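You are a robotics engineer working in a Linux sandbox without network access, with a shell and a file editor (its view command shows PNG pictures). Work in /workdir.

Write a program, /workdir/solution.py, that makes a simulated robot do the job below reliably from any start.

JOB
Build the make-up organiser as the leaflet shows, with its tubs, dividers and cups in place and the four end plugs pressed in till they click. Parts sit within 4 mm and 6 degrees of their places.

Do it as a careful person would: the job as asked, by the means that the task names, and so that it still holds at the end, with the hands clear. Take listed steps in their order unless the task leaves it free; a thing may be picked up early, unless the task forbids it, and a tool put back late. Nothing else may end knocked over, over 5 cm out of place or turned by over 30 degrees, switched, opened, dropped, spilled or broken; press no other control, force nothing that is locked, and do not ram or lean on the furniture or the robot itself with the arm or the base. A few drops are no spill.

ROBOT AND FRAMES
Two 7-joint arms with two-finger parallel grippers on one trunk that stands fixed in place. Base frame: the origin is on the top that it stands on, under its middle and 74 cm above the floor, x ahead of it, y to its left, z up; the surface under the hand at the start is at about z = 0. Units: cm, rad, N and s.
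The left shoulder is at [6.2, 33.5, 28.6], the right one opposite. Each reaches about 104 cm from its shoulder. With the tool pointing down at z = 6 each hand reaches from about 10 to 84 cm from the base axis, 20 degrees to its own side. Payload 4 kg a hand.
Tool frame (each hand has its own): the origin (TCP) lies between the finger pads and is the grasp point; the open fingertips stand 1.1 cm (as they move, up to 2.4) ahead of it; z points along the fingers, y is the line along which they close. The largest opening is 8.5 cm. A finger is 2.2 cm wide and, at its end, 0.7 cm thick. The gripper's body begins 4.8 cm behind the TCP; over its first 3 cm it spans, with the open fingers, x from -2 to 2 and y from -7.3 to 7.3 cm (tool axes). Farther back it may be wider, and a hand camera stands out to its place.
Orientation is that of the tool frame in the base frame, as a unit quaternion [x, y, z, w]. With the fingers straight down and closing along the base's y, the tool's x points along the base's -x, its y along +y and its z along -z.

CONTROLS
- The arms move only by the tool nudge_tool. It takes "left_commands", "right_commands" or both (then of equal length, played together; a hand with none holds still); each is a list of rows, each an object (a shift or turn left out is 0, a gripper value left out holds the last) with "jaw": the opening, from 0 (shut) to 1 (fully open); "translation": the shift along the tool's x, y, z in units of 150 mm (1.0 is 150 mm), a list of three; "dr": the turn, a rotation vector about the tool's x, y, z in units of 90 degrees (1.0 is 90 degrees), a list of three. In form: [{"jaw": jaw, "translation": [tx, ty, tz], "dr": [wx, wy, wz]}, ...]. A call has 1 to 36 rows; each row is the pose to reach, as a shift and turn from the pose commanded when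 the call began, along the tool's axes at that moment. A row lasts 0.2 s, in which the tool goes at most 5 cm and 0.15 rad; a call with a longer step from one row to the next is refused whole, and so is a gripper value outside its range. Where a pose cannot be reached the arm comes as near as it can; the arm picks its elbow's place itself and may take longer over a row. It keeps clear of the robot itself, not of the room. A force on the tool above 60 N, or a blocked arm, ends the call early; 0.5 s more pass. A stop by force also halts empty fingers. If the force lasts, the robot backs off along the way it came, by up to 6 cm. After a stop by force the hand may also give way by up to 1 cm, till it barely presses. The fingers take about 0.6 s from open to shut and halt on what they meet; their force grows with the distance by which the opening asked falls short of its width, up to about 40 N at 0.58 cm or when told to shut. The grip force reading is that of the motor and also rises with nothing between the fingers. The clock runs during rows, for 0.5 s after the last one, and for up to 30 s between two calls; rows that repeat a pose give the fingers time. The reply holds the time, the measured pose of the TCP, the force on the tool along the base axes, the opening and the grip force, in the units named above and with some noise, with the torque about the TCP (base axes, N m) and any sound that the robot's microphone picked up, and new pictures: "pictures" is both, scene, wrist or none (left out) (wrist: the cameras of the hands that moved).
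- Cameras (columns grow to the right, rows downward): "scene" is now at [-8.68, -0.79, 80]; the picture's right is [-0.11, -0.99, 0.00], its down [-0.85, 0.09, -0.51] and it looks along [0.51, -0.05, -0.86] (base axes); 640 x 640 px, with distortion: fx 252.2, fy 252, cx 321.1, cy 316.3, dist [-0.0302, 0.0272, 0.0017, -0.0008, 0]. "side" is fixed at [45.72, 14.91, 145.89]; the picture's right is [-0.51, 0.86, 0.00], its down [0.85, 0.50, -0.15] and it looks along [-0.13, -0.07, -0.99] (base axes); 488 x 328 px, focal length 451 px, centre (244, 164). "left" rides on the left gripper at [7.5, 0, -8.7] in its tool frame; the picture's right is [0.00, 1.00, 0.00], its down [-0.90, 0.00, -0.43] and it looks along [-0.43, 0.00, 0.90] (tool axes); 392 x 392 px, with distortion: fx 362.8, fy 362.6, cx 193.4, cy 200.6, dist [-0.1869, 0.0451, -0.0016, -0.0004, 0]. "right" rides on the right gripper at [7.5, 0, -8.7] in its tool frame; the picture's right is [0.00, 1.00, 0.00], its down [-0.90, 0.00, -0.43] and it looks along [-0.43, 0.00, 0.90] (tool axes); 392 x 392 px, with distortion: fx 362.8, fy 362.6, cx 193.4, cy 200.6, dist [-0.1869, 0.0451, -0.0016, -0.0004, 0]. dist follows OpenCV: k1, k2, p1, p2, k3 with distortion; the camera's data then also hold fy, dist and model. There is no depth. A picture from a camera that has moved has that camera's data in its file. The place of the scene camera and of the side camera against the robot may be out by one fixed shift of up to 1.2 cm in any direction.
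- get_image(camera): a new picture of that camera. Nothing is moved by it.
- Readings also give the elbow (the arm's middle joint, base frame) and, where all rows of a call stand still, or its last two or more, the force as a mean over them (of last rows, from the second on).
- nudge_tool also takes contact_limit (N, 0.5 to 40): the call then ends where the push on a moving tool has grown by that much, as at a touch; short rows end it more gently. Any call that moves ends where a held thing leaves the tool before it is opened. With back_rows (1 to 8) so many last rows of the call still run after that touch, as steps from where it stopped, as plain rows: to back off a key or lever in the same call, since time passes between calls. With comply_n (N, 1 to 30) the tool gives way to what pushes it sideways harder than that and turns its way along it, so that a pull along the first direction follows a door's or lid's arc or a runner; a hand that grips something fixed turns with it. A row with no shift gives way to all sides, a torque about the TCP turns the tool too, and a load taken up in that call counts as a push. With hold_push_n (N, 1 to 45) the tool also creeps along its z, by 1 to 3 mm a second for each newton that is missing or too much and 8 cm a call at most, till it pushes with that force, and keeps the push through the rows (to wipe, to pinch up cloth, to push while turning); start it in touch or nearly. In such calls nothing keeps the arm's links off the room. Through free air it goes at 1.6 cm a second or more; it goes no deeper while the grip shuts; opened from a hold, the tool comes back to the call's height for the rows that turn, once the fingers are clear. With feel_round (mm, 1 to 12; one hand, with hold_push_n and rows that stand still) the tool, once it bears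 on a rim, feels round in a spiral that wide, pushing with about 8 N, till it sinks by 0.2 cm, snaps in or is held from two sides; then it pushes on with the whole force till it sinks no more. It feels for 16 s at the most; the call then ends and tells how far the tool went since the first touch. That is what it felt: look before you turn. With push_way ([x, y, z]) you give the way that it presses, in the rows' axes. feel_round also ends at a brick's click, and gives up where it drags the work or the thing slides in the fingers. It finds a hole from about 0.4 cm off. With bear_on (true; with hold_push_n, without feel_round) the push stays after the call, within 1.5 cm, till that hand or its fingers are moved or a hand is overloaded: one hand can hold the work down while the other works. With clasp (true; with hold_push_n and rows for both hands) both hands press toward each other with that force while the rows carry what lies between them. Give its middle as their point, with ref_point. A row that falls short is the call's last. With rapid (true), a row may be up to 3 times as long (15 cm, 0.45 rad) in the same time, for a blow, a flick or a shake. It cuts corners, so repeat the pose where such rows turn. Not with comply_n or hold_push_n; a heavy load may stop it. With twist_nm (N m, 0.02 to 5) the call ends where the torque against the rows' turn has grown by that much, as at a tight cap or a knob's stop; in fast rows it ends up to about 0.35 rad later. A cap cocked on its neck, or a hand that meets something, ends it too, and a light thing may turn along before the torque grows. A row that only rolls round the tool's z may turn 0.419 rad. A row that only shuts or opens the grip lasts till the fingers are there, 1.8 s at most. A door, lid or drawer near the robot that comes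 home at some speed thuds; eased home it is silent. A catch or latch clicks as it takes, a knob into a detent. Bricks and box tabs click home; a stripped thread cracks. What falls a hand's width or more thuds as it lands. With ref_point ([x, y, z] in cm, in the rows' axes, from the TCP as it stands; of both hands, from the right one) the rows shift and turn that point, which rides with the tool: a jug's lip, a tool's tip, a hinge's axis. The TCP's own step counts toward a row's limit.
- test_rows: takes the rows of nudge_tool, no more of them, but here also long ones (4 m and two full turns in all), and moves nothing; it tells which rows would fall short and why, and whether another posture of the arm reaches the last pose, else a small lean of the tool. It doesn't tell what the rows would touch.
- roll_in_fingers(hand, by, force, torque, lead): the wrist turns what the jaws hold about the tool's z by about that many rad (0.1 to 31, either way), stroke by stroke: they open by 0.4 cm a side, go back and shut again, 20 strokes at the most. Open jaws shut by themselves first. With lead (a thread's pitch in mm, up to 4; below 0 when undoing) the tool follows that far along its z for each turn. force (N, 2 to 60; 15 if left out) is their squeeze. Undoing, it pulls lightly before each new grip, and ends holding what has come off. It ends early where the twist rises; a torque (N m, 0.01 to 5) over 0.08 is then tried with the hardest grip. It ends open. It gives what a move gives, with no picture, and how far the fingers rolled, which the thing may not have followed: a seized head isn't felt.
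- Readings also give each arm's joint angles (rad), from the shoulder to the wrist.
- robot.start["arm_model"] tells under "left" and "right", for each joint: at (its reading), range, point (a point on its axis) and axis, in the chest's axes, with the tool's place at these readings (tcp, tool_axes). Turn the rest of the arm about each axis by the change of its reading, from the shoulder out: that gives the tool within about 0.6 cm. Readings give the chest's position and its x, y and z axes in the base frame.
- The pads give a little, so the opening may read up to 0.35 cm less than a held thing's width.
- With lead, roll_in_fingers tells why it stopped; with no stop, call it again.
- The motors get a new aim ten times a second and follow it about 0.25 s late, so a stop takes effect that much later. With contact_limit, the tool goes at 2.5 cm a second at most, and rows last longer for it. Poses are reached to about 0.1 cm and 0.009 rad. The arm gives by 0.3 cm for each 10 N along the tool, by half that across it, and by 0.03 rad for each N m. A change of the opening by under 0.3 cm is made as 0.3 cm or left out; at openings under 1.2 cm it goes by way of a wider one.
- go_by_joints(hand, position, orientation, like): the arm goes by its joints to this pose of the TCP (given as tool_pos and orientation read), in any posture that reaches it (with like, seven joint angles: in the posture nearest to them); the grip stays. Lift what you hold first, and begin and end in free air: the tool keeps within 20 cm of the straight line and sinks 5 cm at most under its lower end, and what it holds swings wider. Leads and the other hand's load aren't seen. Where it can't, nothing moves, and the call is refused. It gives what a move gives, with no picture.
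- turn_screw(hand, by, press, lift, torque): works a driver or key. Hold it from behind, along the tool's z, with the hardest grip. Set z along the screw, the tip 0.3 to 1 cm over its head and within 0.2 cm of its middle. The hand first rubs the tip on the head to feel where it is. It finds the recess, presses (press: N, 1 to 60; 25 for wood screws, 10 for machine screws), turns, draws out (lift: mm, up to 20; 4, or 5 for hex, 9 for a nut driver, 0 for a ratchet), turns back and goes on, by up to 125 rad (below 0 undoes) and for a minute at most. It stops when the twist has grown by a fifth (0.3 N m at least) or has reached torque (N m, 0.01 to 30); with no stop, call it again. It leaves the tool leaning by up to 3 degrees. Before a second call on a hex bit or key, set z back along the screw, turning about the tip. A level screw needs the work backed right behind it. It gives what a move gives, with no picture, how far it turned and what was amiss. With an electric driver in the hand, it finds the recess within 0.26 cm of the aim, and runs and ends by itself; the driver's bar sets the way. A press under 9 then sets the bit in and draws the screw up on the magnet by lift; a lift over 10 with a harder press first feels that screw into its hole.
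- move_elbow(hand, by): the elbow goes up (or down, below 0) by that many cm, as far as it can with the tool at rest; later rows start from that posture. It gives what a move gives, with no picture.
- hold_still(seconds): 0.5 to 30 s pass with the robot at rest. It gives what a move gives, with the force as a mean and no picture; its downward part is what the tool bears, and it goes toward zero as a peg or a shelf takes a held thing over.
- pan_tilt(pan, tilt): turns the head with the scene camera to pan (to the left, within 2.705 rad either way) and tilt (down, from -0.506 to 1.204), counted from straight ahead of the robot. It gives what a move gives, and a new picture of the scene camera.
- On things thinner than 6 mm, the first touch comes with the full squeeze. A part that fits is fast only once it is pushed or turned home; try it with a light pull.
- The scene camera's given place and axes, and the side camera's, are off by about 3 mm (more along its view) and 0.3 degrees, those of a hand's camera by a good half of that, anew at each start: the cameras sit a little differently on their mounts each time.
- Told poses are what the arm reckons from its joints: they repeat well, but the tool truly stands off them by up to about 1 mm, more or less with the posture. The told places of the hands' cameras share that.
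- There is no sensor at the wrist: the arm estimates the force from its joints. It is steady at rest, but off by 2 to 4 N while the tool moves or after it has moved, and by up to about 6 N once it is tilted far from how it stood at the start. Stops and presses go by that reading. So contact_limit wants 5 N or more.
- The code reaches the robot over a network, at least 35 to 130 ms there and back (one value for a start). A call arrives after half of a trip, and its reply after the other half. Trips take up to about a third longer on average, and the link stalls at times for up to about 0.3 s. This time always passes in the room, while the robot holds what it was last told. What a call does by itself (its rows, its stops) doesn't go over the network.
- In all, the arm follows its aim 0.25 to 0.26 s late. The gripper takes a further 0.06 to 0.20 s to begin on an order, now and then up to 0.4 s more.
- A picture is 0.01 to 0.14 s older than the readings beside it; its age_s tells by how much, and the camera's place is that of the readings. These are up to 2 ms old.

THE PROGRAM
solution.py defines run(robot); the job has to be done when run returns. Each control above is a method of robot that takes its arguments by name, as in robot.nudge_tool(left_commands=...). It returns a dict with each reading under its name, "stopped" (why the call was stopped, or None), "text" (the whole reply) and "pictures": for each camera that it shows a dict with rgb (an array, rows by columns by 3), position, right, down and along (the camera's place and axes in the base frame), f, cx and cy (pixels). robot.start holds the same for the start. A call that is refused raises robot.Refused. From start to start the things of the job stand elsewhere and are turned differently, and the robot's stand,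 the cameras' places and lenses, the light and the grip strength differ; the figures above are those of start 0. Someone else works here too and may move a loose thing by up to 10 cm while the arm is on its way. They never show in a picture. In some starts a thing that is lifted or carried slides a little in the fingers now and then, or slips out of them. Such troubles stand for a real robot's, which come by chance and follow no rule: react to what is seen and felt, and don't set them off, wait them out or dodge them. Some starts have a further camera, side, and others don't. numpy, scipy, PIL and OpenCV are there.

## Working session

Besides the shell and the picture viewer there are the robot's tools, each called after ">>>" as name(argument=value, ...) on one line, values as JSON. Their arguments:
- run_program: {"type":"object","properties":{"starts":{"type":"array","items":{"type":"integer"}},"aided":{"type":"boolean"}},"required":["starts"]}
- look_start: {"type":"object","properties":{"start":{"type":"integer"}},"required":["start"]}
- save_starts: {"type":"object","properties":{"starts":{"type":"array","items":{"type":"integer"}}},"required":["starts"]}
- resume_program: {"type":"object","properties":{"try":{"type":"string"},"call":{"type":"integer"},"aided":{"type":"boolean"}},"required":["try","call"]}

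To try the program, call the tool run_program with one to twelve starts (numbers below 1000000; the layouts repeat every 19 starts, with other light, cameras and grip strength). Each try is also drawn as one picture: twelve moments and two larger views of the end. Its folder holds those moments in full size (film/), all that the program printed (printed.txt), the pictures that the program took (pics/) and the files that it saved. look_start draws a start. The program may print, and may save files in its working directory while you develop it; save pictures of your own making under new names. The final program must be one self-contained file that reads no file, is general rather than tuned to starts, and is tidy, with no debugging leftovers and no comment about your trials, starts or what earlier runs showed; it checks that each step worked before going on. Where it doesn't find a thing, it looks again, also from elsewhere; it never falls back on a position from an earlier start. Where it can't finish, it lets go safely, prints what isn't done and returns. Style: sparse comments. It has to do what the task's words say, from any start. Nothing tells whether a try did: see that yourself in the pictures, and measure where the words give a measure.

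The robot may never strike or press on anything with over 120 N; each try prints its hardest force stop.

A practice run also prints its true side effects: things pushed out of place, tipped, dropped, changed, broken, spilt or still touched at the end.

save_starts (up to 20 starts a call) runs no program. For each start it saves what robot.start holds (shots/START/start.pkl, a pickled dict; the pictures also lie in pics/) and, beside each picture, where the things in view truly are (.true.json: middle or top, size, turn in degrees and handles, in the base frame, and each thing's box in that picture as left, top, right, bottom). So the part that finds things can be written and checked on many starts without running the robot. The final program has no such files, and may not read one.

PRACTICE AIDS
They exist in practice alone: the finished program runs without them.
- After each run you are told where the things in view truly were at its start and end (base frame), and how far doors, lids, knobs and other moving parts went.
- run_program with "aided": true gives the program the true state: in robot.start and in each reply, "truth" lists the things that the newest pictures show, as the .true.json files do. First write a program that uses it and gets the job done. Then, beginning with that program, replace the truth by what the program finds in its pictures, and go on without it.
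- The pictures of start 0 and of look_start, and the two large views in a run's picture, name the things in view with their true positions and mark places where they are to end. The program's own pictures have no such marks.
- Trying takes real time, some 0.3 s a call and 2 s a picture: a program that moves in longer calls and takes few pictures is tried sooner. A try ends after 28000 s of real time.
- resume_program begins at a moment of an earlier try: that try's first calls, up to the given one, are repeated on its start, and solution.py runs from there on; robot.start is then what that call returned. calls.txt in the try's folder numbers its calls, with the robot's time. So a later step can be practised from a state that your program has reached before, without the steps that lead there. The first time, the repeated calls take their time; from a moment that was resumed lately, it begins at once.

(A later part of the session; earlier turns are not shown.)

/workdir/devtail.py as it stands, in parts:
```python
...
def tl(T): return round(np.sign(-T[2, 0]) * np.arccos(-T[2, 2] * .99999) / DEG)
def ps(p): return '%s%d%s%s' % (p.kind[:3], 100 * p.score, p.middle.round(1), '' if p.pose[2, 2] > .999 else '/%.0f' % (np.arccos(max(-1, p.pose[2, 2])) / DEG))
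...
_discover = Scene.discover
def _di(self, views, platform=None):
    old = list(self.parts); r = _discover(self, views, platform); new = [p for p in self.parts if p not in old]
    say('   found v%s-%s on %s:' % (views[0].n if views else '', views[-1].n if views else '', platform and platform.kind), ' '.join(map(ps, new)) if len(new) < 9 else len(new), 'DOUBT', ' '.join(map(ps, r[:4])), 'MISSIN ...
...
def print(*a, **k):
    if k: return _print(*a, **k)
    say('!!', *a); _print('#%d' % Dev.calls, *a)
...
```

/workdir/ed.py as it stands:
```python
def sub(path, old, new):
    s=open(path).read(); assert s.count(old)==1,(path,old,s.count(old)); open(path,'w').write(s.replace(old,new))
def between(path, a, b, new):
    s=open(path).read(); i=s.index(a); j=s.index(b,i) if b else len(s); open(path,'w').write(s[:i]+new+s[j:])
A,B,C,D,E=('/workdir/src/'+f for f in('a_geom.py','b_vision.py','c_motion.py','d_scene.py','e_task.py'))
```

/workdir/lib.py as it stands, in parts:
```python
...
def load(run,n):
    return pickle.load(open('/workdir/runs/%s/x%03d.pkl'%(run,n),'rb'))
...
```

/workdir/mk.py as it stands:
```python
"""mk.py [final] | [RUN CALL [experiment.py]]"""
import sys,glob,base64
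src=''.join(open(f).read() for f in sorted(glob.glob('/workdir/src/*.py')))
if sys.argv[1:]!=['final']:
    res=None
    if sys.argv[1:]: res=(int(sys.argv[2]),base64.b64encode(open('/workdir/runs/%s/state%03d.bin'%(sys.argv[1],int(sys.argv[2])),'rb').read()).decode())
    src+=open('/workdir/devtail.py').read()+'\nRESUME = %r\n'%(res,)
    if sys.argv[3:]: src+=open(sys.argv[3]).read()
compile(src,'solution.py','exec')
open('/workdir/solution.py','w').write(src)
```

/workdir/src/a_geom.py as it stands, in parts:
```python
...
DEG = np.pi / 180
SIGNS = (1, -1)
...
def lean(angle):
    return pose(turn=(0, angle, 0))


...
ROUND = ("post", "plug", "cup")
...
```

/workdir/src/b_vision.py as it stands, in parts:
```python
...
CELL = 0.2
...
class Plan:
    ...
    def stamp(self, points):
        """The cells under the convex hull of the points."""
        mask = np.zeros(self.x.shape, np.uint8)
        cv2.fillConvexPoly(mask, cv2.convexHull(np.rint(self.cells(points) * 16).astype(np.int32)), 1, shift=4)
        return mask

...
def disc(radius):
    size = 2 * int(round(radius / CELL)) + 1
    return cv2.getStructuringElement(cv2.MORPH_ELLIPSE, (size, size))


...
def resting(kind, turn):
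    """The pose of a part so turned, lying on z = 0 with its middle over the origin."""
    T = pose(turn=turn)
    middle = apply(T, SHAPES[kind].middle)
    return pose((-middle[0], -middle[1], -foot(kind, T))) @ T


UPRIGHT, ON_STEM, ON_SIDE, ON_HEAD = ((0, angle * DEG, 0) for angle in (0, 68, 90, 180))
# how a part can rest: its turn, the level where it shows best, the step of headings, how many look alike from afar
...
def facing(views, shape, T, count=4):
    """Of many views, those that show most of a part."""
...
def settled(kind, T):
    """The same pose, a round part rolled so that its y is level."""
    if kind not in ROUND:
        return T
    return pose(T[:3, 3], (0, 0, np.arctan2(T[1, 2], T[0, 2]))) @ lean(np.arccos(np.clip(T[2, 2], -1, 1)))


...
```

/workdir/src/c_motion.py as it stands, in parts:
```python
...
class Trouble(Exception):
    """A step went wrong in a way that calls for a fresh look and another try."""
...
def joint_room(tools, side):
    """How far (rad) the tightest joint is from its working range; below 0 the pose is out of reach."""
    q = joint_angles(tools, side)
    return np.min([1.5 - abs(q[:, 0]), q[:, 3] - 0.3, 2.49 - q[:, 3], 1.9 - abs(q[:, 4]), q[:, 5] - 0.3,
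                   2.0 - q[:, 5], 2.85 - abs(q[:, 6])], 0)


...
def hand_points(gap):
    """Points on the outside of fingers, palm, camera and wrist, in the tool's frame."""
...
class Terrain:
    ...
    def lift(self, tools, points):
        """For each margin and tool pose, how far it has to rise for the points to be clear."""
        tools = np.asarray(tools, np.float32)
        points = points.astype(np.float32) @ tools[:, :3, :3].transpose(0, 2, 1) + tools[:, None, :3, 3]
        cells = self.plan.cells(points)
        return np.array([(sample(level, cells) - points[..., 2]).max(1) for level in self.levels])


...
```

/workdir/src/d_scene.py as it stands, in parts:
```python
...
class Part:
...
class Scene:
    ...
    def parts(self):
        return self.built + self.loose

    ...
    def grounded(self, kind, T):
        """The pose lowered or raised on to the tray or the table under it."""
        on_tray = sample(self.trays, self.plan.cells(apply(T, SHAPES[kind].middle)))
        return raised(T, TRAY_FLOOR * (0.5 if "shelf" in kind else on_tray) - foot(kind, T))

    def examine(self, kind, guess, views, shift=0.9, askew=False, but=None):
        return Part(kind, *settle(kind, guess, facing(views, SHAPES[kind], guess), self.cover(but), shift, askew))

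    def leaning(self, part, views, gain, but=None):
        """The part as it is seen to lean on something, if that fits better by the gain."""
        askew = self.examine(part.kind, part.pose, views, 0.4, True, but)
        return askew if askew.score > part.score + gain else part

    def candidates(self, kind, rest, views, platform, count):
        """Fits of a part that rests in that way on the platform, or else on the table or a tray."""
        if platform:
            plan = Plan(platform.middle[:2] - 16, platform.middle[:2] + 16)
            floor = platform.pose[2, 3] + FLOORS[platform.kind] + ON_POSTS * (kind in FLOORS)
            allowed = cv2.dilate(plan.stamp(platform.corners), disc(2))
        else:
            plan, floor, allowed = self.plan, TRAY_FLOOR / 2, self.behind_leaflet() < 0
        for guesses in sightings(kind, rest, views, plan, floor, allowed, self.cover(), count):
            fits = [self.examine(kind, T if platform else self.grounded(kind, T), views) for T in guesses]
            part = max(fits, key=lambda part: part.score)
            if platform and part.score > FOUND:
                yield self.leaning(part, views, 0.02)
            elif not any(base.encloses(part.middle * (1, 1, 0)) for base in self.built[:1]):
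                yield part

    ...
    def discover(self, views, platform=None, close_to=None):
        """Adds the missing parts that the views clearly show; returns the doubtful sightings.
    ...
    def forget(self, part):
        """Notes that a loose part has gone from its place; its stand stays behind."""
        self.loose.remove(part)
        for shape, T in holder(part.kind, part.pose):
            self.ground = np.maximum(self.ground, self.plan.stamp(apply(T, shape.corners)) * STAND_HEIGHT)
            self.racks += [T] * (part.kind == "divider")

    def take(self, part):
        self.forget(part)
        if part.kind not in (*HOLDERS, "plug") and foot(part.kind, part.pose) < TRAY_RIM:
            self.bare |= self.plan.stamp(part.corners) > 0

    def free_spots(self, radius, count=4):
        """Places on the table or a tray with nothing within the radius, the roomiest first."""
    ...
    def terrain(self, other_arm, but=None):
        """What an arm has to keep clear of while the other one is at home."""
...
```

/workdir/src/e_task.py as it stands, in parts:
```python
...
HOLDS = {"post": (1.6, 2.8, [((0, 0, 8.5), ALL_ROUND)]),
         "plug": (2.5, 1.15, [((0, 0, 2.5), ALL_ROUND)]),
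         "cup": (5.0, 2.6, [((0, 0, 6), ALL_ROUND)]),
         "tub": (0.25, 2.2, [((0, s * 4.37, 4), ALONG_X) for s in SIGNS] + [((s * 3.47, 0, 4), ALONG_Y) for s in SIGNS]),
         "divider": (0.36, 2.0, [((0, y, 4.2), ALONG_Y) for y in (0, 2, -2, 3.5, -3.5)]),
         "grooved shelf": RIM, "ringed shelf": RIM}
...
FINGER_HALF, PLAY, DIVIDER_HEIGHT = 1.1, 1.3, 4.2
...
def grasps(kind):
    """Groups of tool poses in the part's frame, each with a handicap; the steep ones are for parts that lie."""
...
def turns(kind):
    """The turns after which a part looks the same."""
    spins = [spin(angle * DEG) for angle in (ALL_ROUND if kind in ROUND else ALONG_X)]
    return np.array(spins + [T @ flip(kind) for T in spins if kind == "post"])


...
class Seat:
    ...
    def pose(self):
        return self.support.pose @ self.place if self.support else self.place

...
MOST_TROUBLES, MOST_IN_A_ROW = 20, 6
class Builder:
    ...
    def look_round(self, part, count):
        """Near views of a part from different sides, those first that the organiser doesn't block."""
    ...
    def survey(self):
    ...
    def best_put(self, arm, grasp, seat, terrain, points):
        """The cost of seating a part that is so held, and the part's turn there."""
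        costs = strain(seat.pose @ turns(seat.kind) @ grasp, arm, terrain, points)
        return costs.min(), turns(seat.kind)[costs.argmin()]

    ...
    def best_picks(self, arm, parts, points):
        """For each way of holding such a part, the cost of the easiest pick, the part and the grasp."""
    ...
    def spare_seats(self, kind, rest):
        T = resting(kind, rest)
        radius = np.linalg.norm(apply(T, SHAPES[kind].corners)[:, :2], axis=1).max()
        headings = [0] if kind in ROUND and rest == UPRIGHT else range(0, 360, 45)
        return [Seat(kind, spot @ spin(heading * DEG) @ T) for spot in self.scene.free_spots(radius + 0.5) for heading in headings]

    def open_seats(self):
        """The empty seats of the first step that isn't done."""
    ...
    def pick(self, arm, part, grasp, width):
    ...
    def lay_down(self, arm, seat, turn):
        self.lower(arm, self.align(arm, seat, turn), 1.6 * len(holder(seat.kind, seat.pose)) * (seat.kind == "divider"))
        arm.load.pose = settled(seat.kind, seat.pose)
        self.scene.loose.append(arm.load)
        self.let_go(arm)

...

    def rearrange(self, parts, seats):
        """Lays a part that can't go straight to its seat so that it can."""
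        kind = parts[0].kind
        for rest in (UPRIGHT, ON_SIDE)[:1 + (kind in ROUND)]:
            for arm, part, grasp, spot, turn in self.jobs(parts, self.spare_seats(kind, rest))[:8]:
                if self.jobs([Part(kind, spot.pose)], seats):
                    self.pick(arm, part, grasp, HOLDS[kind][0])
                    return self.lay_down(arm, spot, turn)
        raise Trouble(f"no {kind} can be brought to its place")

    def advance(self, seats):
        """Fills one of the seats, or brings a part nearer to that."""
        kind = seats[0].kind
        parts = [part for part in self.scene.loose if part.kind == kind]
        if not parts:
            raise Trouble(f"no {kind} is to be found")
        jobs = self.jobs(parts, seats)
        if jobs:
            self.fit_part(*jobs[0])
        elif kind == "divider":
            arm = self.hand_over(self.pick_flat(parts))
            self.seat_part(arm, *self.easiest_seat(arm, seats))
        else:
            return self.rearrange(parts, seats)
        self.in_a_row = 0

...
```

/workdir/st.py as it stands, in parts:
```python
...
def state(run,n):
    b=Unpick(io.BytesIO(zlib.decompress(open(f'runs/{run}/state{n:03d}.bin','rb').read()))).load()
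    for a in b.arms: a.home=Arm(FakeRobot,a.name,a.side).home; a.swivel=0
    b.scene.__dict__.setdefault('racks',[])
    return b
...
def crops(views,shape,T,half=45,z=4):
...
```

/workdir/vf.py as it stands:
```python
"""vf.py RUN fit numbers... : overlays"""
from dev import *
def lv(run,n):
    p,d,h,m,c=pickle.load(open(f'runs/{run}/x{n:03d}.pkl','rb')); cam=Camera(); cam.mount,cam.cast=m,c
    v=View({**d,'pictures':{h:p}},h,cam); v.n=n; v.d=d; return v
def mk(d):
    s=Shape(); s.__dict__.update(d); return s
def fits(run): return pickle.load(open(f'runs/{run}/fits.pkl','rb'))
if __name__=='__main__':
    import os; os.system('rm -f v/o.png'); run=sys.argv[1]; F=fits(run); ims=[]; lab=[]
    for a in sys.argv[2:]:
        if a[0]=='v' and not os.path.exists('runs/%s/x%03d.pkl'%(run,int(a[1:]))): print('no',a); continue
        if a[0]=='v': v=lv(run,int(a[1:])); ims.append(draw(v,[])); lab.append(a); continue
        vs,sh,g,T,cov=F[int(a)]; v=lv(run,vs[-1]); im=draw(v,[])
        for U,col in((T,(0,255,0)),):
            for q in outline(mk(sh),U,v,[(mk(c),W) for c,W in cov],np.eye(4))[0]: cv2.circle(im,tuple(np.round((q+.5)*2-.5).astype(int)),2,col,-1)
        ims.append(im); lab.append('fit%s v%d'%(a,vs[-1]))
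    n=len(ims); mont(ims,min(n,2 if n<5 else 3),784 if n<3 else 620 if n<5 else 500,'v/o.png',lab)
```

```bash
cd /workdir && python - <<'EOF'
from ed import *
between(E,'    def rearrange(self, parts, seats):','    def advance(self, seats):','''    def rearrange(self, parts, seats):
        """Lays a part that can't go straight to its seat so that it can, or else where there is more room."""
        kind = parts[0].kind
        rests = (UPRIGHT, ON_SIDE, ON_HEAD) if kind in ROUND else (UPRIGHT,)
        jobs = [job for rest in rests for job in self.jobs(parts, self.spare_seats(kind, rest))[:8]]
        self.in_a_row += 0.5
        if not jobs or self.in_a_row > MOST_IN_A_ROW:
            raise Trouble(f"no {kind} can be brought to its place")
        arm, part, grasp, spot, turn = next((job for job in jobs if self.jobs([Part(kind, job[3].pose)], seats)), jobs[0])
        self.pick(arm, part, grasp, HOLDS[kind][0])
        self.lay_down(arm, spot, turn)

''')
sub('/workdir/devtail.py','def _di(self, views, platform=None):','def _di(self, views, platform=None, close_to=None):')
sub('/workdir/devtail.py','r = _discover(self, views, platform);','r = _discover(self, views, platform, close_to);')
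EOF
cat dev.py; python mk.py; cat > a_.py <<'EOF'
from st import *
import time
b=state('014_start3',310); b.in_a_row=0
seats=b.open_seats()
def fake_pick(arm,part,g,w):
    print('pick',arm.name,ps(part),'tilt',tl(part.pose@g),'in part',tl(g)); b.scene.take(part); arm.load=part; b.G=g
def fake_lay(arm,spot,turn):
    print('  lay tilt',tl(spot.pose@turn@b.G)); arm.load.pose=settled(spot.kind,spot.pose); b.scene.loose.append(arm.load); print('  ->',ps(arm.load)); arm.load=None
b.pick=fake_pick; b.lay_down=fake_lay
for i in range(4):
    t=time.time()
    p=[q for q in b.scene.loose if q.kind=='plug']
    J=b.jobs(p,seats)
    if J:
        arm,part,g,seat,turn=J[0]; print('final',arm.name,tl(part.pose@g),tl(g),tl(seat.pose@turn@g)); break
    b.rearrange(p,seats); print(time.time()-t)
EOF
python a_.py
```

```text
import glob,pickle,sys,time,json,re
exec(''.join(open(f).read() for f in sorted(glob.glob('/workdir/src/*.py'))))
from mont import mont
np.set_printoptions(precision=2,suppress=True,linewidth=200)
def rdir(s): return 'runs/005_start0' if s==0 else ('runs/006_start%d'%s if s<10 else 'runs/007_start%d'%s)
def loadviews(pat,cams=None):
    cams=cams or {'left':Camera(),'right':Camera()}; vs=[]
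    for f in sorted(glob.glob(pat)):
        p,d,h=pickle.load(open(f,'rb'))[:3]; v=View({**d,'pictures':{h:p}},h,cams[h]); v.name=h; vs.append(v)
    return vs,cams
def survey(s):
    vs,cams=loadviews(rdir(s)+'/x*.pkl')
    for h in cams: cams[h].calibrate([v for v in vs if v.name==h])
    return vs,cams
def draw(v,items,Z=2,gamma=.7):
    im=cv2.resize((255*(v.rgb[...,::-1]/255)**gamma).astype(np.uint8),None,fx=Z,fy=Z,interpolation=cv2.INTER_CUBIC)
    for k,(sh,T) in enumerate(items):
        px,n,_=outline(sh,T,v,[c for j,c in enumerate(items) if j!=k],np.eye(4))
        for a in px: cv2.circle(im,tuple(np.round((a+.5)*Z-.5).astype(int)),1,(0,255,0),-1)
    return im
NM={'rack base':'base','grooved shelf':'grooved shelf','ringed shelf':'ringed shelf','rack post':'post','little tub':'tub','brush cup':'cup','shelf divider':'divider'}
def truth(s):
    out=[]
    for t in json.load(open(f'shots/{s}/pics/000_scene.true.json'))['things'] if not os.path.exists(rdir(s)+'/start.pkl') else pickle.load(open(rdir(s)+'/start.pkl','rb'))['truth']:
        if t['name'] in NM: out.append((NM[t['name']],pose(np.array(t['centre'])-[0,0,t['size'][2]/2],(0,0,t['yaw']*DEG))))
    return out
import os
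pick right plu60[18.8 13.7  1.2]/180 tilt 15 in part -165
  lay tilt 15
  -> plu60[ 39.6 -31.4   1.7]/180
3.6657254695892334
pick right plu60[ 39.6 -31.4   1.7]/180 tilt 15 in part -165
  lay tilt 15
  -> plu60[15.  -8.8  1.2]/180
4.058026552200317
pick right plu60[15.  -8.8  1.2]/180 tilt -15 in part 165
  lay tilt -15
  -> plu60[ 52.  -31.2   1.2]/180
4.7672576904296875
pick right plu60[ 52.  -31.2   1.2]/180 tilt -15 in part 165
  lay tilt -15
  -> plu60[ 39.4 -34.6   1.7]/180
4.6186559200286865
```

```bash
cd /workdir && cat > a_.py <<'EOF'
from st import *
import time
b=state('014_start3',310); b.in_a_row=0
seats=b.open_seats(); pts=hand_points(2.5+PLAY)
p=[q for q in b.scene.loose if q.kind=='plug']
p[0].pose=pose((39.6,-31.4,.5))@resting('plug',ON_HEAD)
print([s[:3,3] for s in b.scene.free_spots(2.2)])
S=b.spare_seats('plug',ON_SIDE)
for arm in b.arms:
    ter=b.terrain(arm,p[0])
    for c,_,g in b.best_picks(arm,p,pts):
        puts=[b.best_put(arm,g,s,ter,pts)[0] for s in S]
        print(arm.name,round(c,1),tl(p[0].pose@g),tl(g),min(puts))
arm=b.arms[1]; ter=b.terrain(arm,p[0])
for h,G in grasps('plug'):
    T=p[0].pose@G
    if T[0,2,2]<0: print(tl(G[0]),tl(T[0]),'lift',ter.lift(T,pts)[0].min().round(2),'room',joint_room(T,-1).max().round(2))
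    T=S[0].pose@turns('plug')@G[0]
    ok=(abs(T[:,2,1])<.35)&(T[:,2,2]<.05)
    if ok.any(): print('     side',[(tl(t),ter.lift([t],pts)[0,0].round(2)) for t in T[ok]])
EOF
python a_.py
```

```text
[array([39.2, 33.2,  0.5]), array([15. , -8.4,  0. ]), array([54. , 30.6,  0. ]), array([42. , 42.8,  0.5])]
right 4.9 0 -180 inf
right 3.5 15 -165 inf
right 3.7 -15 165 inf
right 3.8 25 -155 inf
right 4.2 -25 155 inf
right 4.1 35 -145 inf
right 5.5 -35 145 inf
right 6.2 45 -135 inf
     side [(-90, np.float32(154.38)), (-90, np.float32(153.89)), (90, np.float32(153.89)), (90, np.float32(159.18)), (90, np.float32(158.55)), (-90, np.float32(153.89))]
-180 0 lift -0.14 room 0.04
     side [(90, np.float32(159.18)), (90, np.float32(159.07)), (-90, np.float32(155.08)), (-90, np.float32(154.38)), (-90, np.float32(154.17)), (90, np.float32(158.35))]
     side [(-75, np.float32(151.84)), (-76, np.float32(150.81)), (-76, np.float32(150.76))]
-165 15 lift -0.09 room 0.46
     side [(-76, np.float32(152.77)), (-75, np.float32(151.99)), (-76, np.float32(151.41))]
     side [(76, np.float32(150.51)), (75, np.float32(149.77)), (76, np.float32(155.29))]
165 -15 lift -0.09 room 0.29
     side [(75, np.float32(156.5)), (76, np.float32(156.48)), (76, np.float32(156.58))]
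     side [(-65, np.float32(149.94)), (-66, np.float32(148.98)), (-66, np.float32(150.05))]
-155 25 lift -0.05 room 0.71
     side [(-66, np.float32(151.05)), (-65, np.float32(150.21)), (-66, np.float32(149.69))]
     side [(66, np.float32(150.05)), (65, np.float32(149.41)), (66, np.float32(153.11))]
155 -25 lift -0.05 room 0.22
     side [(65, np.float32(154.35)), (66, np.float32(153.89)), (66, np.float32(154.92))]
     side [(-55, np.float32(149.25)), (-56, np.float32(148.73)), (-56, np.float32(149.89))]
-145 35 lift -0.01 room 0.83
     side [(-56, np.float32(150.28)), (-55, np.float32(149.65)), (-56, np.float32(149.12))]
     side [(56, np.float32(149.89)), (55, np.float32(149.25)), (56, np.float32(148.73))]
145 -35 lift -0.01 room 0.09
     side [(55, np.float32(152.0)), (56, np.float32(151.62)), (56, np.float32(152.65))]
     side [(-45, np.float32(149.34)), (-47, np.float32(148.82)), (-47, np.float32(149.98))]
-135 45 lift -0.11 room 0.79
     side [(-47, np.float32(149.98)), (-45, np.float32(149.34)), (-47, np.float32(148.82))]
     side [(47, np.float32(149.98)), (45, np.float32(149.34)), (47, np.float32(148.82))]
135 -45 lift -0.11 room 0.02
     side [(45, np.float32(149.34)), (47, np.float32(149.01)), (47, np.float32(150.04))]
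     side [(-30, np.float32(149.32)), (-33, np.float32(148.8)), (-33, np.float32(149.96))]
-120 60 lift 3.56 room 0.68
     side [(-33, np.float32(149.96)), (-30, np.float32(149.32)), (-33, np.float32(148.8))]
     side [(33, np.float32(149.96)), (30, np.float32(149.32)), (33, np.float32(148.8))]
120 -60 lift 0.3 room 0.06
     side [(30, np.float32(149.32)), (33, np.float32(148.8)), (33, np.float32(149.96))]
     side [(-15, np.float32(149.31)), (-21, np.float32(148.79)), (-21, np.float32(149.95))]
-105 75 lift 7.96 room 0.6
     side [(-21, np.float32(149.95)), (-15, np.float32(149.31)), (-21, np.float32(148.79))]
     side [(21, np.float32(149.95)), (15, np.float32(149.31)), (21, np.float32(148.79))]
105 -75 lift 3.02 room 0.2
     side [(15, np.float32(149.31)), (21, np.float32(148.79)), (21, np.float32(149.95))]
90 -90 lift 7.68 room 0.3
     side [(0, np.float32(149.31)), (15, np.float32(148.78)), (15, np.float32(149.95))]
     side [(15, np.float32(149.95)), (0, np.float32(149.31)), (15, np.float32(148.78))]
     side [(15, np.float32(149.95)), (0, np.float32(149.31)), (15, np.float32(148.78))]
90 -90 lift 6.48 room 0.3
     side [(0, np.float32(149.31)), (15, np.float32(148.78)), (15, np.float32(149.95))]
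```

```bash
cd /workdir && python - <<'EOF'
from ed import *
between(D,'    def free_spots(','    def terrain(','''    def free_spots(self, radius):
        """A few roomy places to each side, on the table or a tray, with nothing within the radius."""
        plan = self.plan
        level = cv2.morphologyEx(self.ground, cv2.MORPH_GRADIENT, disc(CELL)) == 0
        busy = np.max([plan.stamp(part.corners) for part in self.parts], 0)
        room = CELL * cv2.distanceTransform((self.bare & level & (busy == 0)).astype(np.uint8), cv2.DIST_L2, 5)
        merit = np.minimum(CELL * cv2.distanceTransform(1 - busy, cv2.DIST_L2, 5), 12) + np.minimum(room, radius + 3)
        merit = (room > radius) * (merit + 30 - 0.3 * np.hypot(plan.x - 34, 0.6 * plan.y)) * (plan.x > 15) * (abs(plan.y) < 55)
        for side in SIGNS * 3:
            cell = np.unravel_index((merit * (side * plan.y > 0)).argmax(), merit.shape)
            if merit[cell] > 0:
                yield pose((plan.x[cell], plan.y[cell], self.ground[cell]))
            merit[np.hypot(plan.x - plan.x[cell], plan.y - plan.y[cell]) < 10] = 0

''')
EOF
cat > a_.py <<'EOF'
from st import *
import time
b=state('014_start3',310); b.in_a_row=0
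seats=b.open_seats()
def fake_pick(arm,part,g,w):
    print('pick',arm.name,ps(part),'tilt',tl(part.pose@g),'in part',tl(g)); b.scene.take(part); arm.load=part; b.G=g
def fake_lay(arm,spot,turn):
    print('  lay tilt',tl(spot.pose@turn@b.G)); arm.load.pose=settled(spot.kind,spot.pose); b.scene.loose.append(arm.load); print('  ->',ps(arm.load)); arm.load=None
b.pick=fake_pick; b.lay_down=fake_lay
print([s[:3,3] for s in b.scene.free_spots(2.2)])
for i in range(4):
    t=time.time()
    p=[q for q in b.scene.loose if q.kind=='plug']
    J=b.jobs(p,seats)
    if J:
        arm,part,g,seat,turn=J[0]; print('final',arm.name,tl(part.pose@g),tl(g),tl(seat.pose@turn@g)); break
    b.rearrange(p,seats); print(time.time()-t)
EOF
python a_.py; cat t3.py; cat t5.py
```

```text
[array([39.2, 33.2,  0.5]), array([ 40. , -32. ,   0.5]), array([54. , 30.6,  0. ]), array([15. , -8.4,  0. ]), array([42. , 42.8,  0.5]), array([35.2, -7.8,  0. ])]
pick right plu60[18.8 13.7  1.2]/180 tilt 15 in part -165
  lay tilt 15
  -> plu60[ 39.6 -31.4   1.7]/180
3.957728385925293
pick right plu60[ 39.6 -31.4   1.7]/180 tilt 15 in part -165
  lay tilt 15
  -> plu60[ 52.6 -31.6   1.2]/180
4.613067865371704
pick right plu60[ 52.6 -31.6   1.2]/180 tilt 15 in part -165
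  lay tilt 15
  -> plu60[ 39.4 -31.2   1.7]/180
4.776212453842163
pick right plu60[ 39.4 -31.2   1.7]/180 tilt 15 in part -165
  lay tilt 15
  -> plu60[ 52.6 -31.6   1.2]/180
4.729275941848755
from dev import *
class R:
    Refused=IOError
    start={h+k:v for h in('left','right') for k,v in(('_tool_pos',[0,0,0]),('_orientation',[0,0,0,1]),('_finger_gap',8.5),('_ft_force',[0,0,0]))}
def fake(path,gap=None,look=False,a=None):
    a.aim=a.at=path[-1]; a.gap=gap or a.gap; a.n=getattr(a,'n',0)+len(path)
def tl(T): return round(np.sign(-T[2,0])*np.arccos(-T[2,2]*.99999)/DEG)
def setup(s):
    b=Builder(R); b.scene=pickle.load(open(f'v/scene{s}.pkl','rb')); b.scene.set_bounds(); b.o=str(s)
    for a in b.arms: a.aim=a.home; a.go=lambda p,g=None,l=False,a=a: fake(p,g,l,a)
    def pick(arm,part,G,w):
        b.o+=' %s%s%d'%(part.kind[:2],arm.name[0].upper(),tl(part.pose@G))
        b.look_at(arm,part.pose@G,part); b.travel(arm,raised(part.pose@G,3),w+PLAY)
        b.scene.take(part); arm.load,arm.grip=part,inverse(G); arm.gap=w
    def put(arm,seat,turn):
        T=seat.pose@turn@inverse(arm.grip); b.travel(arm,raised(T,seat.depth+1.2)); part=arm.load; arm.load=None; part.pose=seat.pose; arm.aim=raised(T,4)
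        if seat.support: b.scene.built.append(part); b.look_at(arm,arm.aim,part)
        else: b.scene.loose.append(part); b.o+='~'
        if tl(T)!=int(re.findall(r'-?\d+',b.o)[-1]): b.o+='>%d'%tl(T)
    def fit_part(arm,part,G,seat,turn):
        b.look_at(arm,seat.pose@turn@G,seat.support); pick(arm,part,G,HOLDS[part.kind][0]); put(arm,seat,turn)
    b.pick,b.lay_down,b.fit_part=pick,put,fit_part
    return b
if __name__=='__main__':
  for s in map(int,sys.argv[1:]):
    b=setup(s); t=time.time()
    if s==7: b.scene.loose.append(Part('plug',pose((33.8,-3.26,0),(0,0,80*DEG))@resting('plug',ON_SIDE)))
    try:
      b.o+=' %d+%d'%(len(b.sweep(SURVEY)),len(b.sweep(WIDER_SURVEY)))
      while b.open_seats(): b.advance(b.open_seats())
    except Trouble as e: b.o+=' !!'+str(e)
    print(b.o,'rows',sum(a.n for a in b.arms),'%.0fs'%(time.time()-t),flush=True)
import dev,traceback
from t3 import *
_route=dev.route
def route2(A,B,side,terrain,points,c):
    r=_route(A,B,side,terrain,points,c)
    if r is None and B[2,3]!=35: print(c,"A",A[:3,3],tl(A),joint_angles([A],side)[0],terrain.lift([A],points)[:,0],"\nB",B[:3,3],tl(B),joint_angles([B],side)[0],terrain.lift([B],points)[:,0])
    return r
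dev.route=route2
for s in map(int,sys.argv[1:]):
    b=setup(s)
    try:
      while b.open_seats(): b.advance(b.open_seats())
    except Trouble as e: print(b.o,traceback.format_exc()[-700:-250], b.scene.left,b.scene.right,b.scene.far)
```

```bash
cd /workdir && cat > a_.py <<'EOF'
from st import *
import time
b=state('014_start3',310); b.in_a_row=0
seats=b.open_seats(); pts=hand_points(2.5+PLAY)
p=[q for q in b.scene.loose if q.kind=='plug']
p[0].pose=pose((39.6,-31.4,.5))@resting('plug',ON_HEAD)
print([s[:3,3] for s in b.scene.free_spots(2.2)])
S=[s for s in b.spare_seats('plug',ON_SIDE) if s.pose[1,3]<-20]
arm=b.arms[1]; ter=b.terrain(arm,p[0])
for c,_,g in b.best_picks(arm,p,pts):
    print(arm.name,round(c,1),tl(p[0].pose@g),tl(g))
    T=np.vstack([s.pose@turns('plug')@g for s in S])
    ok=(abs(T[:,2,1])<.35)&(T[:,2,2]<.05)
    if ok.any(): print('     side',sorted({(tl(t),float(ter.lift([t],pts)[0,0].round(2)),float(joint_room([t],-1)[0].round(2))) for t in T[ok]},key=lambda x:x[1])[:8])
EOF
python a_.py
```

```text
[array([39.2, 33.2,  0.5]), array([15. , -8.4,  0. ]), array([54. , 30.6,  0. ]), array([35.2, -7.8,  0. ]), array([42. , 42.8,  0.5]), array([ 52.2, -34.8,   0. ])]
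right 4.9 0 -180
     side [(-90, 5.480000019073486, -1.0), (-90, 6.079999923706055, -1.0), (-90, 8.5600004196167, 0.28), (-90, 9.869999885559082, 0.05), (90, 10.180000305175781, -1.0), (90, 10.579999923706055, -1.0), (-90, 10.890000343322754, -0.21), (90, 13.380000114440918, 0.28)]
right 3.5 15 -165
     side [(-75, 2.990000009536743, -1.08), (-76, 3.7699999809265137, -1.11), (-76, 3.7699999809265137, -0.82), (-76, 3.799999952316284, 0.09), (-75, 4.949999809265137, 0.01), (-76, 6.130000114440918, -0.25), (-76, 15.569999694824219, -0.22), (-75, 15.600000381469727, 0.09)]
right 3.7 -15 165
     side [(75, 7.5, -1.08), (76, 8.0, -1.11), (76, 8.0, -0.82), (76, 8.489999771118164, 0.09), (75, 9.5600004196167, 0.17), (76, 10.890000343322754, 0.27), (76, 21.149999618530273, 0.37), (75, 23.190000534057617, 0.43)]
right 3.8 25 -155
     side [(-65, 1.2100000381469727, -1.13), (-65, 1.6200000047683716, -0.06), (-66, 2.049999952316284, -0.82), (-66, 2.049999952316284, -1.01), (-66, 2.049999952316284, -0.08), (-66, 2.9100000858306885, -0.11), (-66, 12.300000190734863, -0.23), (-65, 13.699999809265137, 0.12)]
right 4.2 -25 155
     side [(65, 5.349999904632568, -1.13), (66, 5.920000076293945, -0.08), (66, 5.920000076293945, -1.01), (66, 5.920000076293945, -0.82), (65, 7.0, 0.09), (66, 8.420000076293945, 0.28), (66, 19.1299991607666, 0.66), (66, 19.68000030517578, 0.49)]
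right 4.1 35 -145
     side [(-55, 0.15000000596046448, -1.17), (-55, 0.15000000596046448, -0.17), (-56, 0.7799999713897705, 0.07), (-56, 0.7799999713897705, -0.96), (-56, 0.7799999713897705, -0.82), (-56, 0.7799999713897705, -0.26), (-56, 8.579999923706055, -0.23), (-55, 11.34000015258789, 0.17)]
right 5.5 -35 145
     side [(55, 3.0, -1.17), (56, 3.6500000953674316, -0.96), (56, 3.6500000953674316, -0.82), (56, 3.6500000953674316, -0.26), (55, 3.9200000762939453, 0.03), (56, 5.440000057220459, 0.34), (56, 16.479999542236328, 0.79), (55, 17.100000381469727, 0.75)]
right 6.2 45 -135
     side [(-45, -0.1599999964237213, -1.18), (-45, -0.1599999964237213, -0.24), (-47, 0.47999998927116394, -0.9), (-47, 0.47999998927116394, 0.33), (-47, 0.47999998927116394, -0.43), (-47, 0.47999998927116394, -0.77), (-47, 0.47999998927116394, -0.29), (-47, 4.210000038146973, -0.21)]
```

```bash
cd /workdir && python - <<'EOF'
from ed import *
sub(B,'UPRIGHT, ON_STEM, ON_SIDE, ON_HEAD = ((0, angle * DEG, 0) for angle in (0, 68, 90, 180))','UPRIGHT, ON_STEM, ON_SIDE, TOPPLING, ON_HEAD = ((0, angle * DEG, 0) for angle in (0, 68, 90, 110, 180))')
sub(E,'rests = (UPRIGHT, ON_SIDE, ON_HEAD) if','rests = (UPRIGHT, ON_SIDE, TOPPLING, ON_HEAD) if')
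sub(E,'''        self.lay_down(arm, spot, turn)

''','''        self.lay_down(arm, spot, turn)
        views = self.look_round(part, 3)
        if views:
            self.scene.forget(part)
            self.scene.discover(views, close_to=part)

''')
EOF
cat > a_.py <<'EOF'
from st import *
import time
b=state('014_start3',310); b.in_a_row=0
seats=b.open_seats()
def fake_pick(arm,part,g,w):
    print('pick',arm.name,ps(part),'tilt',tl(part.pose@g),'in part',tl(g)); b.scene.take(part); arm.load=part; b.G=g
def fake_lay(arm,spot,turn):
    print('  lay tilt',tl(spot.pose@turn@b.G)); T=settled(spot.kind,spot.pose)
    if -.5<T[2,2]<-.1: T=T@lean(-20*DEG); T=b.scene.grounded('plug',T)
    arm.load.pose=T; b.scene.loose.append(arm.load); print('  ->',ps(arm.load)); arm.load=None
b.pick=fake_pick; b.lay_down=fake_lay; b.look_round=lambda *a:[]
print([s[:3,3] for s in b.scene.free_spots(2.2)])
for i in range(4):
    t=time.time()
    p=[q for q in b.scene.loose if q.kind=='plug']
    J=b.jobs(p,seats)
    if J:
        arm,part,g,seat,turn=J[0]; print('final',arm.name,tl(part.pose@g),tl(g),tl(seat.pose@turn@g)); break
    b.rearrange(p,seats); print(time.time()-t)
EOF
python a_.py; cat t1.py
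```

```text
[array([39.2, 33.2,  0.5]), array([ 40. , -32. ,   0.5]), array([54. , 30.6,  0. ]), array([15. , -8.4,  0. ]), array([42. , 42.8,  0.5]), array([35.2, -7.8,  0. ])]
pick right plu60[18.8 13.7  1.2]/180 tilt 15 in part -165
  lay tilt 15
  -> plu60[ 39.6 -31.4   1.7]/180
4.3571014404296875
pick right plu60[ 39.6 -31.4   1.7]/180 tilt 35 in part -145
  lay tilt -35
  -> plu60[ 52.3 -34.9   1.2]/90
7.396889925003052
pick right plu60[ 52.3 -34.9   1.2]/90 tilt 0 in part -90
  lay tilt 0
  -> plu60[ 39.4 -31.2   1.8]/90
2.9060325622558594
final right 30 -60 -60
from dev import *
ims=[]
for s in map(int,sys.argv[1:]):
    vs,cams=survey(s); tr=truth(s); sc=Scene(); t=time.time(); m=sc.learn_room(vs); db=sc.discover(vs)
    o='%d %.0fs leaf %s %s %.0f |'%(s,time.time()-t,m,sc.leaflet[:2,3],turn_of(sc.leaflet)[2]/DEG)
    for kind in STOCK:
        o+=' '+kind[:3]
        for p in sc.built+sc.loose:
            if p.kind!=kind: continue
            T=p.pose; e=[(distance(T,U),U) for k,U in tr if k==kind]; d,U=min(e,key=lambda x:x[0]) if e else (9,0)
            o+=' %d'%(100*p.score)+('' if d<.25 else '%s'%(T-U)[:3,3].round(1) if d<1 else '@%.1f%s'%(T[2,3],'' if T[2,2]>.9 else 'L' if T[2,2]>-.5 else 'H'))
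        if sc.missing(kind): o+=' MISSING%d'%sc.missing(kind)
    o+=' ?'+' '.join('%s%d%s'%(p.kind[:3],100*p.score,p.middle.round(0)) for p in db[:4])
    print(re.sub(r'\b0\.','.',o).replace('  ',' '),flush=True)
    pickle.dump(sc,open(f'v/scene{s}.pkl','wb'))
```

```bash
cd /workdir && (python t1.py 0 1 2 3 4 5 6 7 8 9 > v/t1a.txt 2>&1 & python t1.py 10 11 12 13 14 15 16 17 18 > v/t1b.txt 2>&1; wait); cat v/t1a.txt v/t1b.txt
```

```text
0 26s leaf None [55. -4.2] 0 | rin 75 bas 64 gro 63 tub 82 73 cup 74 73 div 68@.5 57 pos 73 72 71 70 70 69 67 66 plu 70@.5 69@.5 65@.5 63@.0 ?
1 51s leaf None [49.6 10.4] 0 | rin 79 bas 58[-.4 -.1 -. ] gro 59[-.2 -.2 -.1] tub 81 77[ .1 -.3 -. ] cup 72[-.4 -.3 . ] 70 div 64@.5 62[-.4 -.1 -. ] pos 73 72 71 69 69 68 68 66 plu 68@-.0 MISSING3 ?plu59[21. 31. 2.] plu55[21. 31. 2.] plu55[36. -7. 2.] plu51[16. -9. 1.]
2 23s leaf None [48.4 9.6] -3 | rin 79 bas 68 gro 67 tub 81 70[-.1 .3 -. ] cup 74 74 div 65@.5 59 pos 76 73 71 71 70 68 68 67 plu 75@.5 74@.5 73@.5 65@-.0 ?
3 19s leaf None [50.  .2] 0 | rin 78 bas 66 gro 65 tub 80 76 cup 76 73 div 73 68@.4 pos 76 74 73 73 72 71 71 70 plu 75@.0 72@.5 70@.5 67@.5 ?
4 20s leaf None [50.  1.6] 0 | rin 77 bas 68 gro 64 tub 83 82 cup 75 74 div 71 66@.5 pos 75 74 73 72 72 72 68 67 plu 72@.5 70@.5 70@.5 69@.5 ?
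5 21s leaf None [55.2 5.6] -1 | rin 78 bas 67 gro 67 tub 80[ .3 -. -. ] 78[-.1 -.2 . ] cup 77[ .2 -.1 .1] 74 div 70[ .2 -.1 -. ] 65@.5 pos 75 75 73 73[ .2 -.1 -.1] 71 70 69 67 plu 74@.5 74@.6 73@.5 71@.5 ?
6 26s leaf None [45.  5.4] 0 | rin 80 bas 68 gro 64 tub 81 80 cup 74 71 div 59@.5 58 pos 75 71 70 70 69 68 68 67 plu 72@.5 72@.5 70@.5 69@.0 ?
7 35s leaf None [55.2 10.6] 0 | rin 79 bas 67 gro 61 tub 81 79 cup 76 72 div 60@.5 58 pos 74 72 72 71 70 68 68 63 plu 76@.5 74@.5 67@.5 MISSING1 ?plu47[34. -3. 1.] plu45[34. -3. 1.] plu43[34. -3. 1.] plu39[34. -3. 1.]
8 35s leaf None [45.2 -4.4] 0 | rin 77 bas 65 gro 63[ .1 .2 -.1] tub 78[.2 .5 . ] 76 cup 71 69 div 58@.4 56 pos 71 67 67 67 65[ .1 .2 -.1] 63[ .1 .3 -.1] 62[ .1 .3 -.1] MISSING1 plu 64@.5 63@-.0 62@.5 MISSING1 ?plu55[24. 18. 2.] plu46[23. 18. 2.] pos46[24. 32. 5.] plu36[23. 18. 2.]
9 40s leaf None [50.2 5.6] 0 | rin 78 bas 62 gro 61[ .2 .2 -.2] tub 82[ .3 -.1 -. ] 78 cup 73 70 div 67@.6 58 pos 73 71 71 70 69 68 68 67 plu 67@.4 63@-.1 62@3.8H MISSING1 ?plu56[ 27. -10.  1.] plu52[ 27. -10.  1.] plu34[ 27. -10.  2.] plu29[ 27. -10.  1.]
10 20s leaf None [50.  .8] 0 | rin 76 bas 66 gro 63 tub 83 81 cup 73 71 div 65@.5 62 pos 71 70 70 68 68 67 65 64 plu 72@.5 71@.5 70@.5 67@.5 ?
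11 23s leaf None [49. .] -1 | rin 77 bas 69 gro 66 tub 79 75[-.1 .3 -. ] cup 77 75 div 70@.5 60 pos 74 73 71 71 71 70 70 68 plu 75@.5 75@.5 72@.5 72@.5 ?
12 26s leaf None [49.2 8.8] -1 | rin 79 bas 66 gro 66 tub 81 78 cup 72 72 div 63 61@.5 pos 72 72 71 70 70 69 69 67 plu 76@.5 76@.5 72@.5 69@.5 ?
13 25s leaf None [55.2 4.8] 0 | rin 77 bas 62 gro 64 tub 79 77 cup 75 71 div 59@.4 58 pos 72 71 71 70 70 69 69 68 plu 69@-.0 66@-.1 65@.5 65@-.0 ?
14 26s leaf None [55.  5.4] 0 | rin 74 bas 63 gro 64 tub 80 78 cup 75 71 div 63 57@.5 pos 73 72 72 71 71 71 71 69 plu 76@.5 69@-.0 69@.5 66@.5 ?
15 21s leaf None [50. 10.6] 0 | rin 79 bas 65 gro 62 tub 82 80 cup 77 73 div 67 64@.4 pos 81 75 73 72 71 71 69 68 plu 76@.0 74@.5 69@.5 68@.5 ?
16 22s leaf None [55. -4.2] 0 | rin 78 bas 66 gro 60 tub 83 79 cup 76 75 div 69 68@.5 pos 76 73 73 72 72 71 70 69 plu 75@.5 72@.5 72@.5 72@.5 ?
17 20s leaf None [49.8 10.6] 0 | rin 77 bas 69 gro 64 tub 81 73 cup 75 74 div 68 65@.5 pos 73 73 73 73 71 71 69 68 plu 79@.5 76@.5 72@.5 70@.5 ?
18 21s leaf None [50.  5.4] 0 | rin 78 bas 65 gro 62 tub 82[.3 .1 . ] 81[-.1 -.4 -. ] cup 78 70 div 66 62@.4 pos 75 75 73 71 71 70 70 69 plu 75@.5 73@.5 71@.4 62@-.1 ?
```

```bash
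cd /workdir && cat > a_.py <<'EOF'
from st import *
for s in (9,):
    sc=pickle.load(open(f'v/scene{s}.pkl','rb'))
    print([ps(p) for p in sc.loose if p.kind=='plug'])
    V,cams=survey(s)
    p=[p for p in sc.loose if p.kind=='plug' and p.pose[2,2]<0][0]
    cv2.imwrite('v/o.png',crops(facing(V,p.shape,p.pose),p.shape,p.pose,35,4)[...,::-1])
EOF
python a_.py; grep -n "leaning" src/*.py
```

```text
['plu67[25.1 25.2  1.7]', 'plu63[27.5 19.5  1.2]', 'plu62[ 19.7 -17.7   2.6]/172']
src/d_scene.py:73:    def leaning(self, part, views, gain, but=None):
src/d_scene.py:90:                yield self.leaning(part, views, 0.02)
src/d_scene.py:109:            found = [self.leaning(part, views, 0.08) if tipped and FOUND < part.score < CLEAR and self.is_new(part) else part
src/e_task.py:271:            seen = self.scene.leaning(seen, views, 0.15, part)
```

View /workdir/v/o.png

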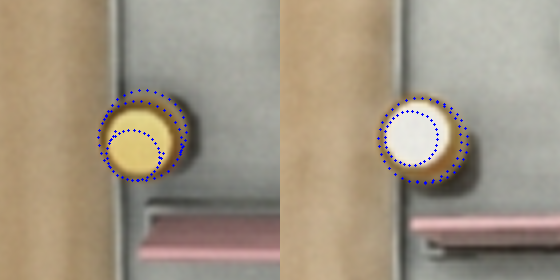

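```bash
cd /workdir && python - <<'EOF'
from ed import *
between(D,'    def leaning(','    def candidates(','''    def leaning(self, part, views, handicap, but=None):
        """The part as it is seen to lean on something, if that fits better in spite of the handicap."""
        askew = self.examine(part.kind, part.pose, views, 0.4, True, but)
        askew.score -= handicap
        return max(part, askew, key=lambda part: part.score)

''')
sub(E,"self.scene.leaning(seen, views, 0.15, part)","self.scene.leaning(seen, views, 0.1, part)")
sub('/workdir/t3.py',"('_ft_force',[0,0,0]))","('_ft_force',[0,0,0]),('_joint angles',[0]*7))")
sub('/workdir/t3.py',"b.pick,b.lay_down,b.fit_part=pick,put,fit_part","b.pick,b.lay_down,b.fit_part=pick,put,fit_part; b.look_round=lambda *a:[]")
EOF
python t1.py 9 | cut -c150-; (python t3.py 0 2 3 4 5 6 7 10 > v/t1a.txt 2>&1 & python t3.py 11 12 13 14 15 16 17 18 > v/t1b.txt 2>&1; wait); cat v/t1a.txt v/t1b.txt
```

```text
3@-.1 MISSING2 ?plu58[ 20. -18.  2.] plu56[ 27. -10.  1.] plu54[ 20. -18.  3.] plu52[ 27. -10.  1.]
0 12+16 tuR15 tuL15 poL15 poL15 poL15 poR15 grL2>0 diL15 diR15 poR15 poL25 poR25 poR25 riR-1>0 plR15 plL0 plL25 plR35 cuR0 cuL0 rows 2001 26s
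2 12+15 tuL15 tuR35 poR25 poR25 poL25 poL15 grL1>0 diR25 diL25 poL25 poR25 poR35 poL25 riR1>0 plR15 plR25 plL25 plL35 cuL15 cuR15 rows 2111 26s
3 12+15 tuR25 tuL25 poL25 poL15 poR25 poR25 grL15 diR25 diL25 poL25 poL25 poR35 poR35 riR16>15 plR15 plR15 plL35 plL-15 cuR15 cuL15 rows 1923 26s
4 12+16 tuR25 tuL15 poL25 poL25 poR25 poR25 grL15 diL25 diR25 poR25 poR35 poL25 poL35 riR2>0 plR15 plL15 plL25 plR25 cuR15 cuL15 rows 2123 27s
5 12+16 tuR15 tuL15 poL15 poR15 poR15 poR25 grL2>0 diR15 diL15 poL15 poL25 poL25 poR25 riR1>0 plR15 plR15 plL15 plL15 cuL15 cuR0 rows 2033 27s
6 12+16 tuL15 tuR25 poR25 poR25 poR35 poL25 grL-3>0 diR25 diL25 poL25 poL35 poL35 poR35 riR17>15 plR25 plL35 plL25 plL35 cuL15 cuR15 rows 2213 25s
7 12+15 tuL15 tuR25 poR15 poR25 poL15 poL15 grL0 diL15 diR15 poR15 poL15 poL15 poR25 riR-1>0 plL15 plL15 plR15 plL30~ plL0>90 cuL0 cuR0 rows 2080 28s
10 12+15 tuR25 tuL25 poR25 poR25 poR35 poL25 grL-1>0 diR25 diL25 poL25 poR25 poL35 poL35 riR16>15 plR15 plR15 plL25 plL25 cuR15 cuL25 rows 2616 26s
11 12+16 tuR25 tuL25 poL25 poR25 poR25 poL25 grL-3>0 diL25 diR25 poR25 poR35 poL35 poL35 riR2>0 plR15 plL15 plL25 plR25 cuR15 cuL15 rows 1950 25s
12 12+16 tuL25 tuR35~ tuR0 poR25 poR25 poL25 poL25 grL1>0 diL25 diR25 poR25 poR35 poL25 poL35 riR3>0 plR15 plL15 plR15 plL25 cuL15 cuR15 rows 2150 28s
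13 12+15 tuL15 tuR15 poR15 poL15 poL15 poL15 grL2>0 diL15 diR15 poR15 poL15 poR25 poR25 riR16>15 plR15 plR25 plL25 plL35 cuR0 cuL15 rows 2414 26s
14 12+15 tuL15 tuR25 poR15 poL15 poL15 poR25 grL1>0 diR15 diL15 poR15 poR25 poL15 poL25 riR1>0 plR15 plR15 plL15 plL25 cuL15 cuR0 rows 2430 26s
15 12+15 tuL15 tuR25 poR15 poL15 poL15 poL25 grL0 diL25 diR25 poR25 poL25 poR25 poR25 riR2>0 plL15 plL35 plR15 plL25 cuR15 cuL15 rows 1993 27s
16 12+16 tuR15 tuL15 poL15 poR15 poR15 poR25 grL2>0 diR15 diL15 poL15 poR15 poL25 poL25 riR2>0 plR15 plR15 plL15 plL15 cuL15 cuR15 rows 2490 26s
17 12+15 tuL15 tuR35 poR15 poR25 poR25 poL15 grL2>0 diR25 diL25 poL15 poL25 poL25 poR25 riR2>0 plR15 plL15 plL25 plR15 cuR0 cuL15 rows 2291 25s
18 12+16 tuL15 tuR15 poR25 poL15 poL15 poR25 grL15 diL25 diR15 poL25 poL25 poR35 poR35 riR-1>0 plL15 plR15 plR15 plL25 cuL15 cuR15 rows 2067 27s
```

```bash
cd /workdir && python mk.py && rm -rf src_v3 && cp -r src src_v3
```

```text
(no output)
```

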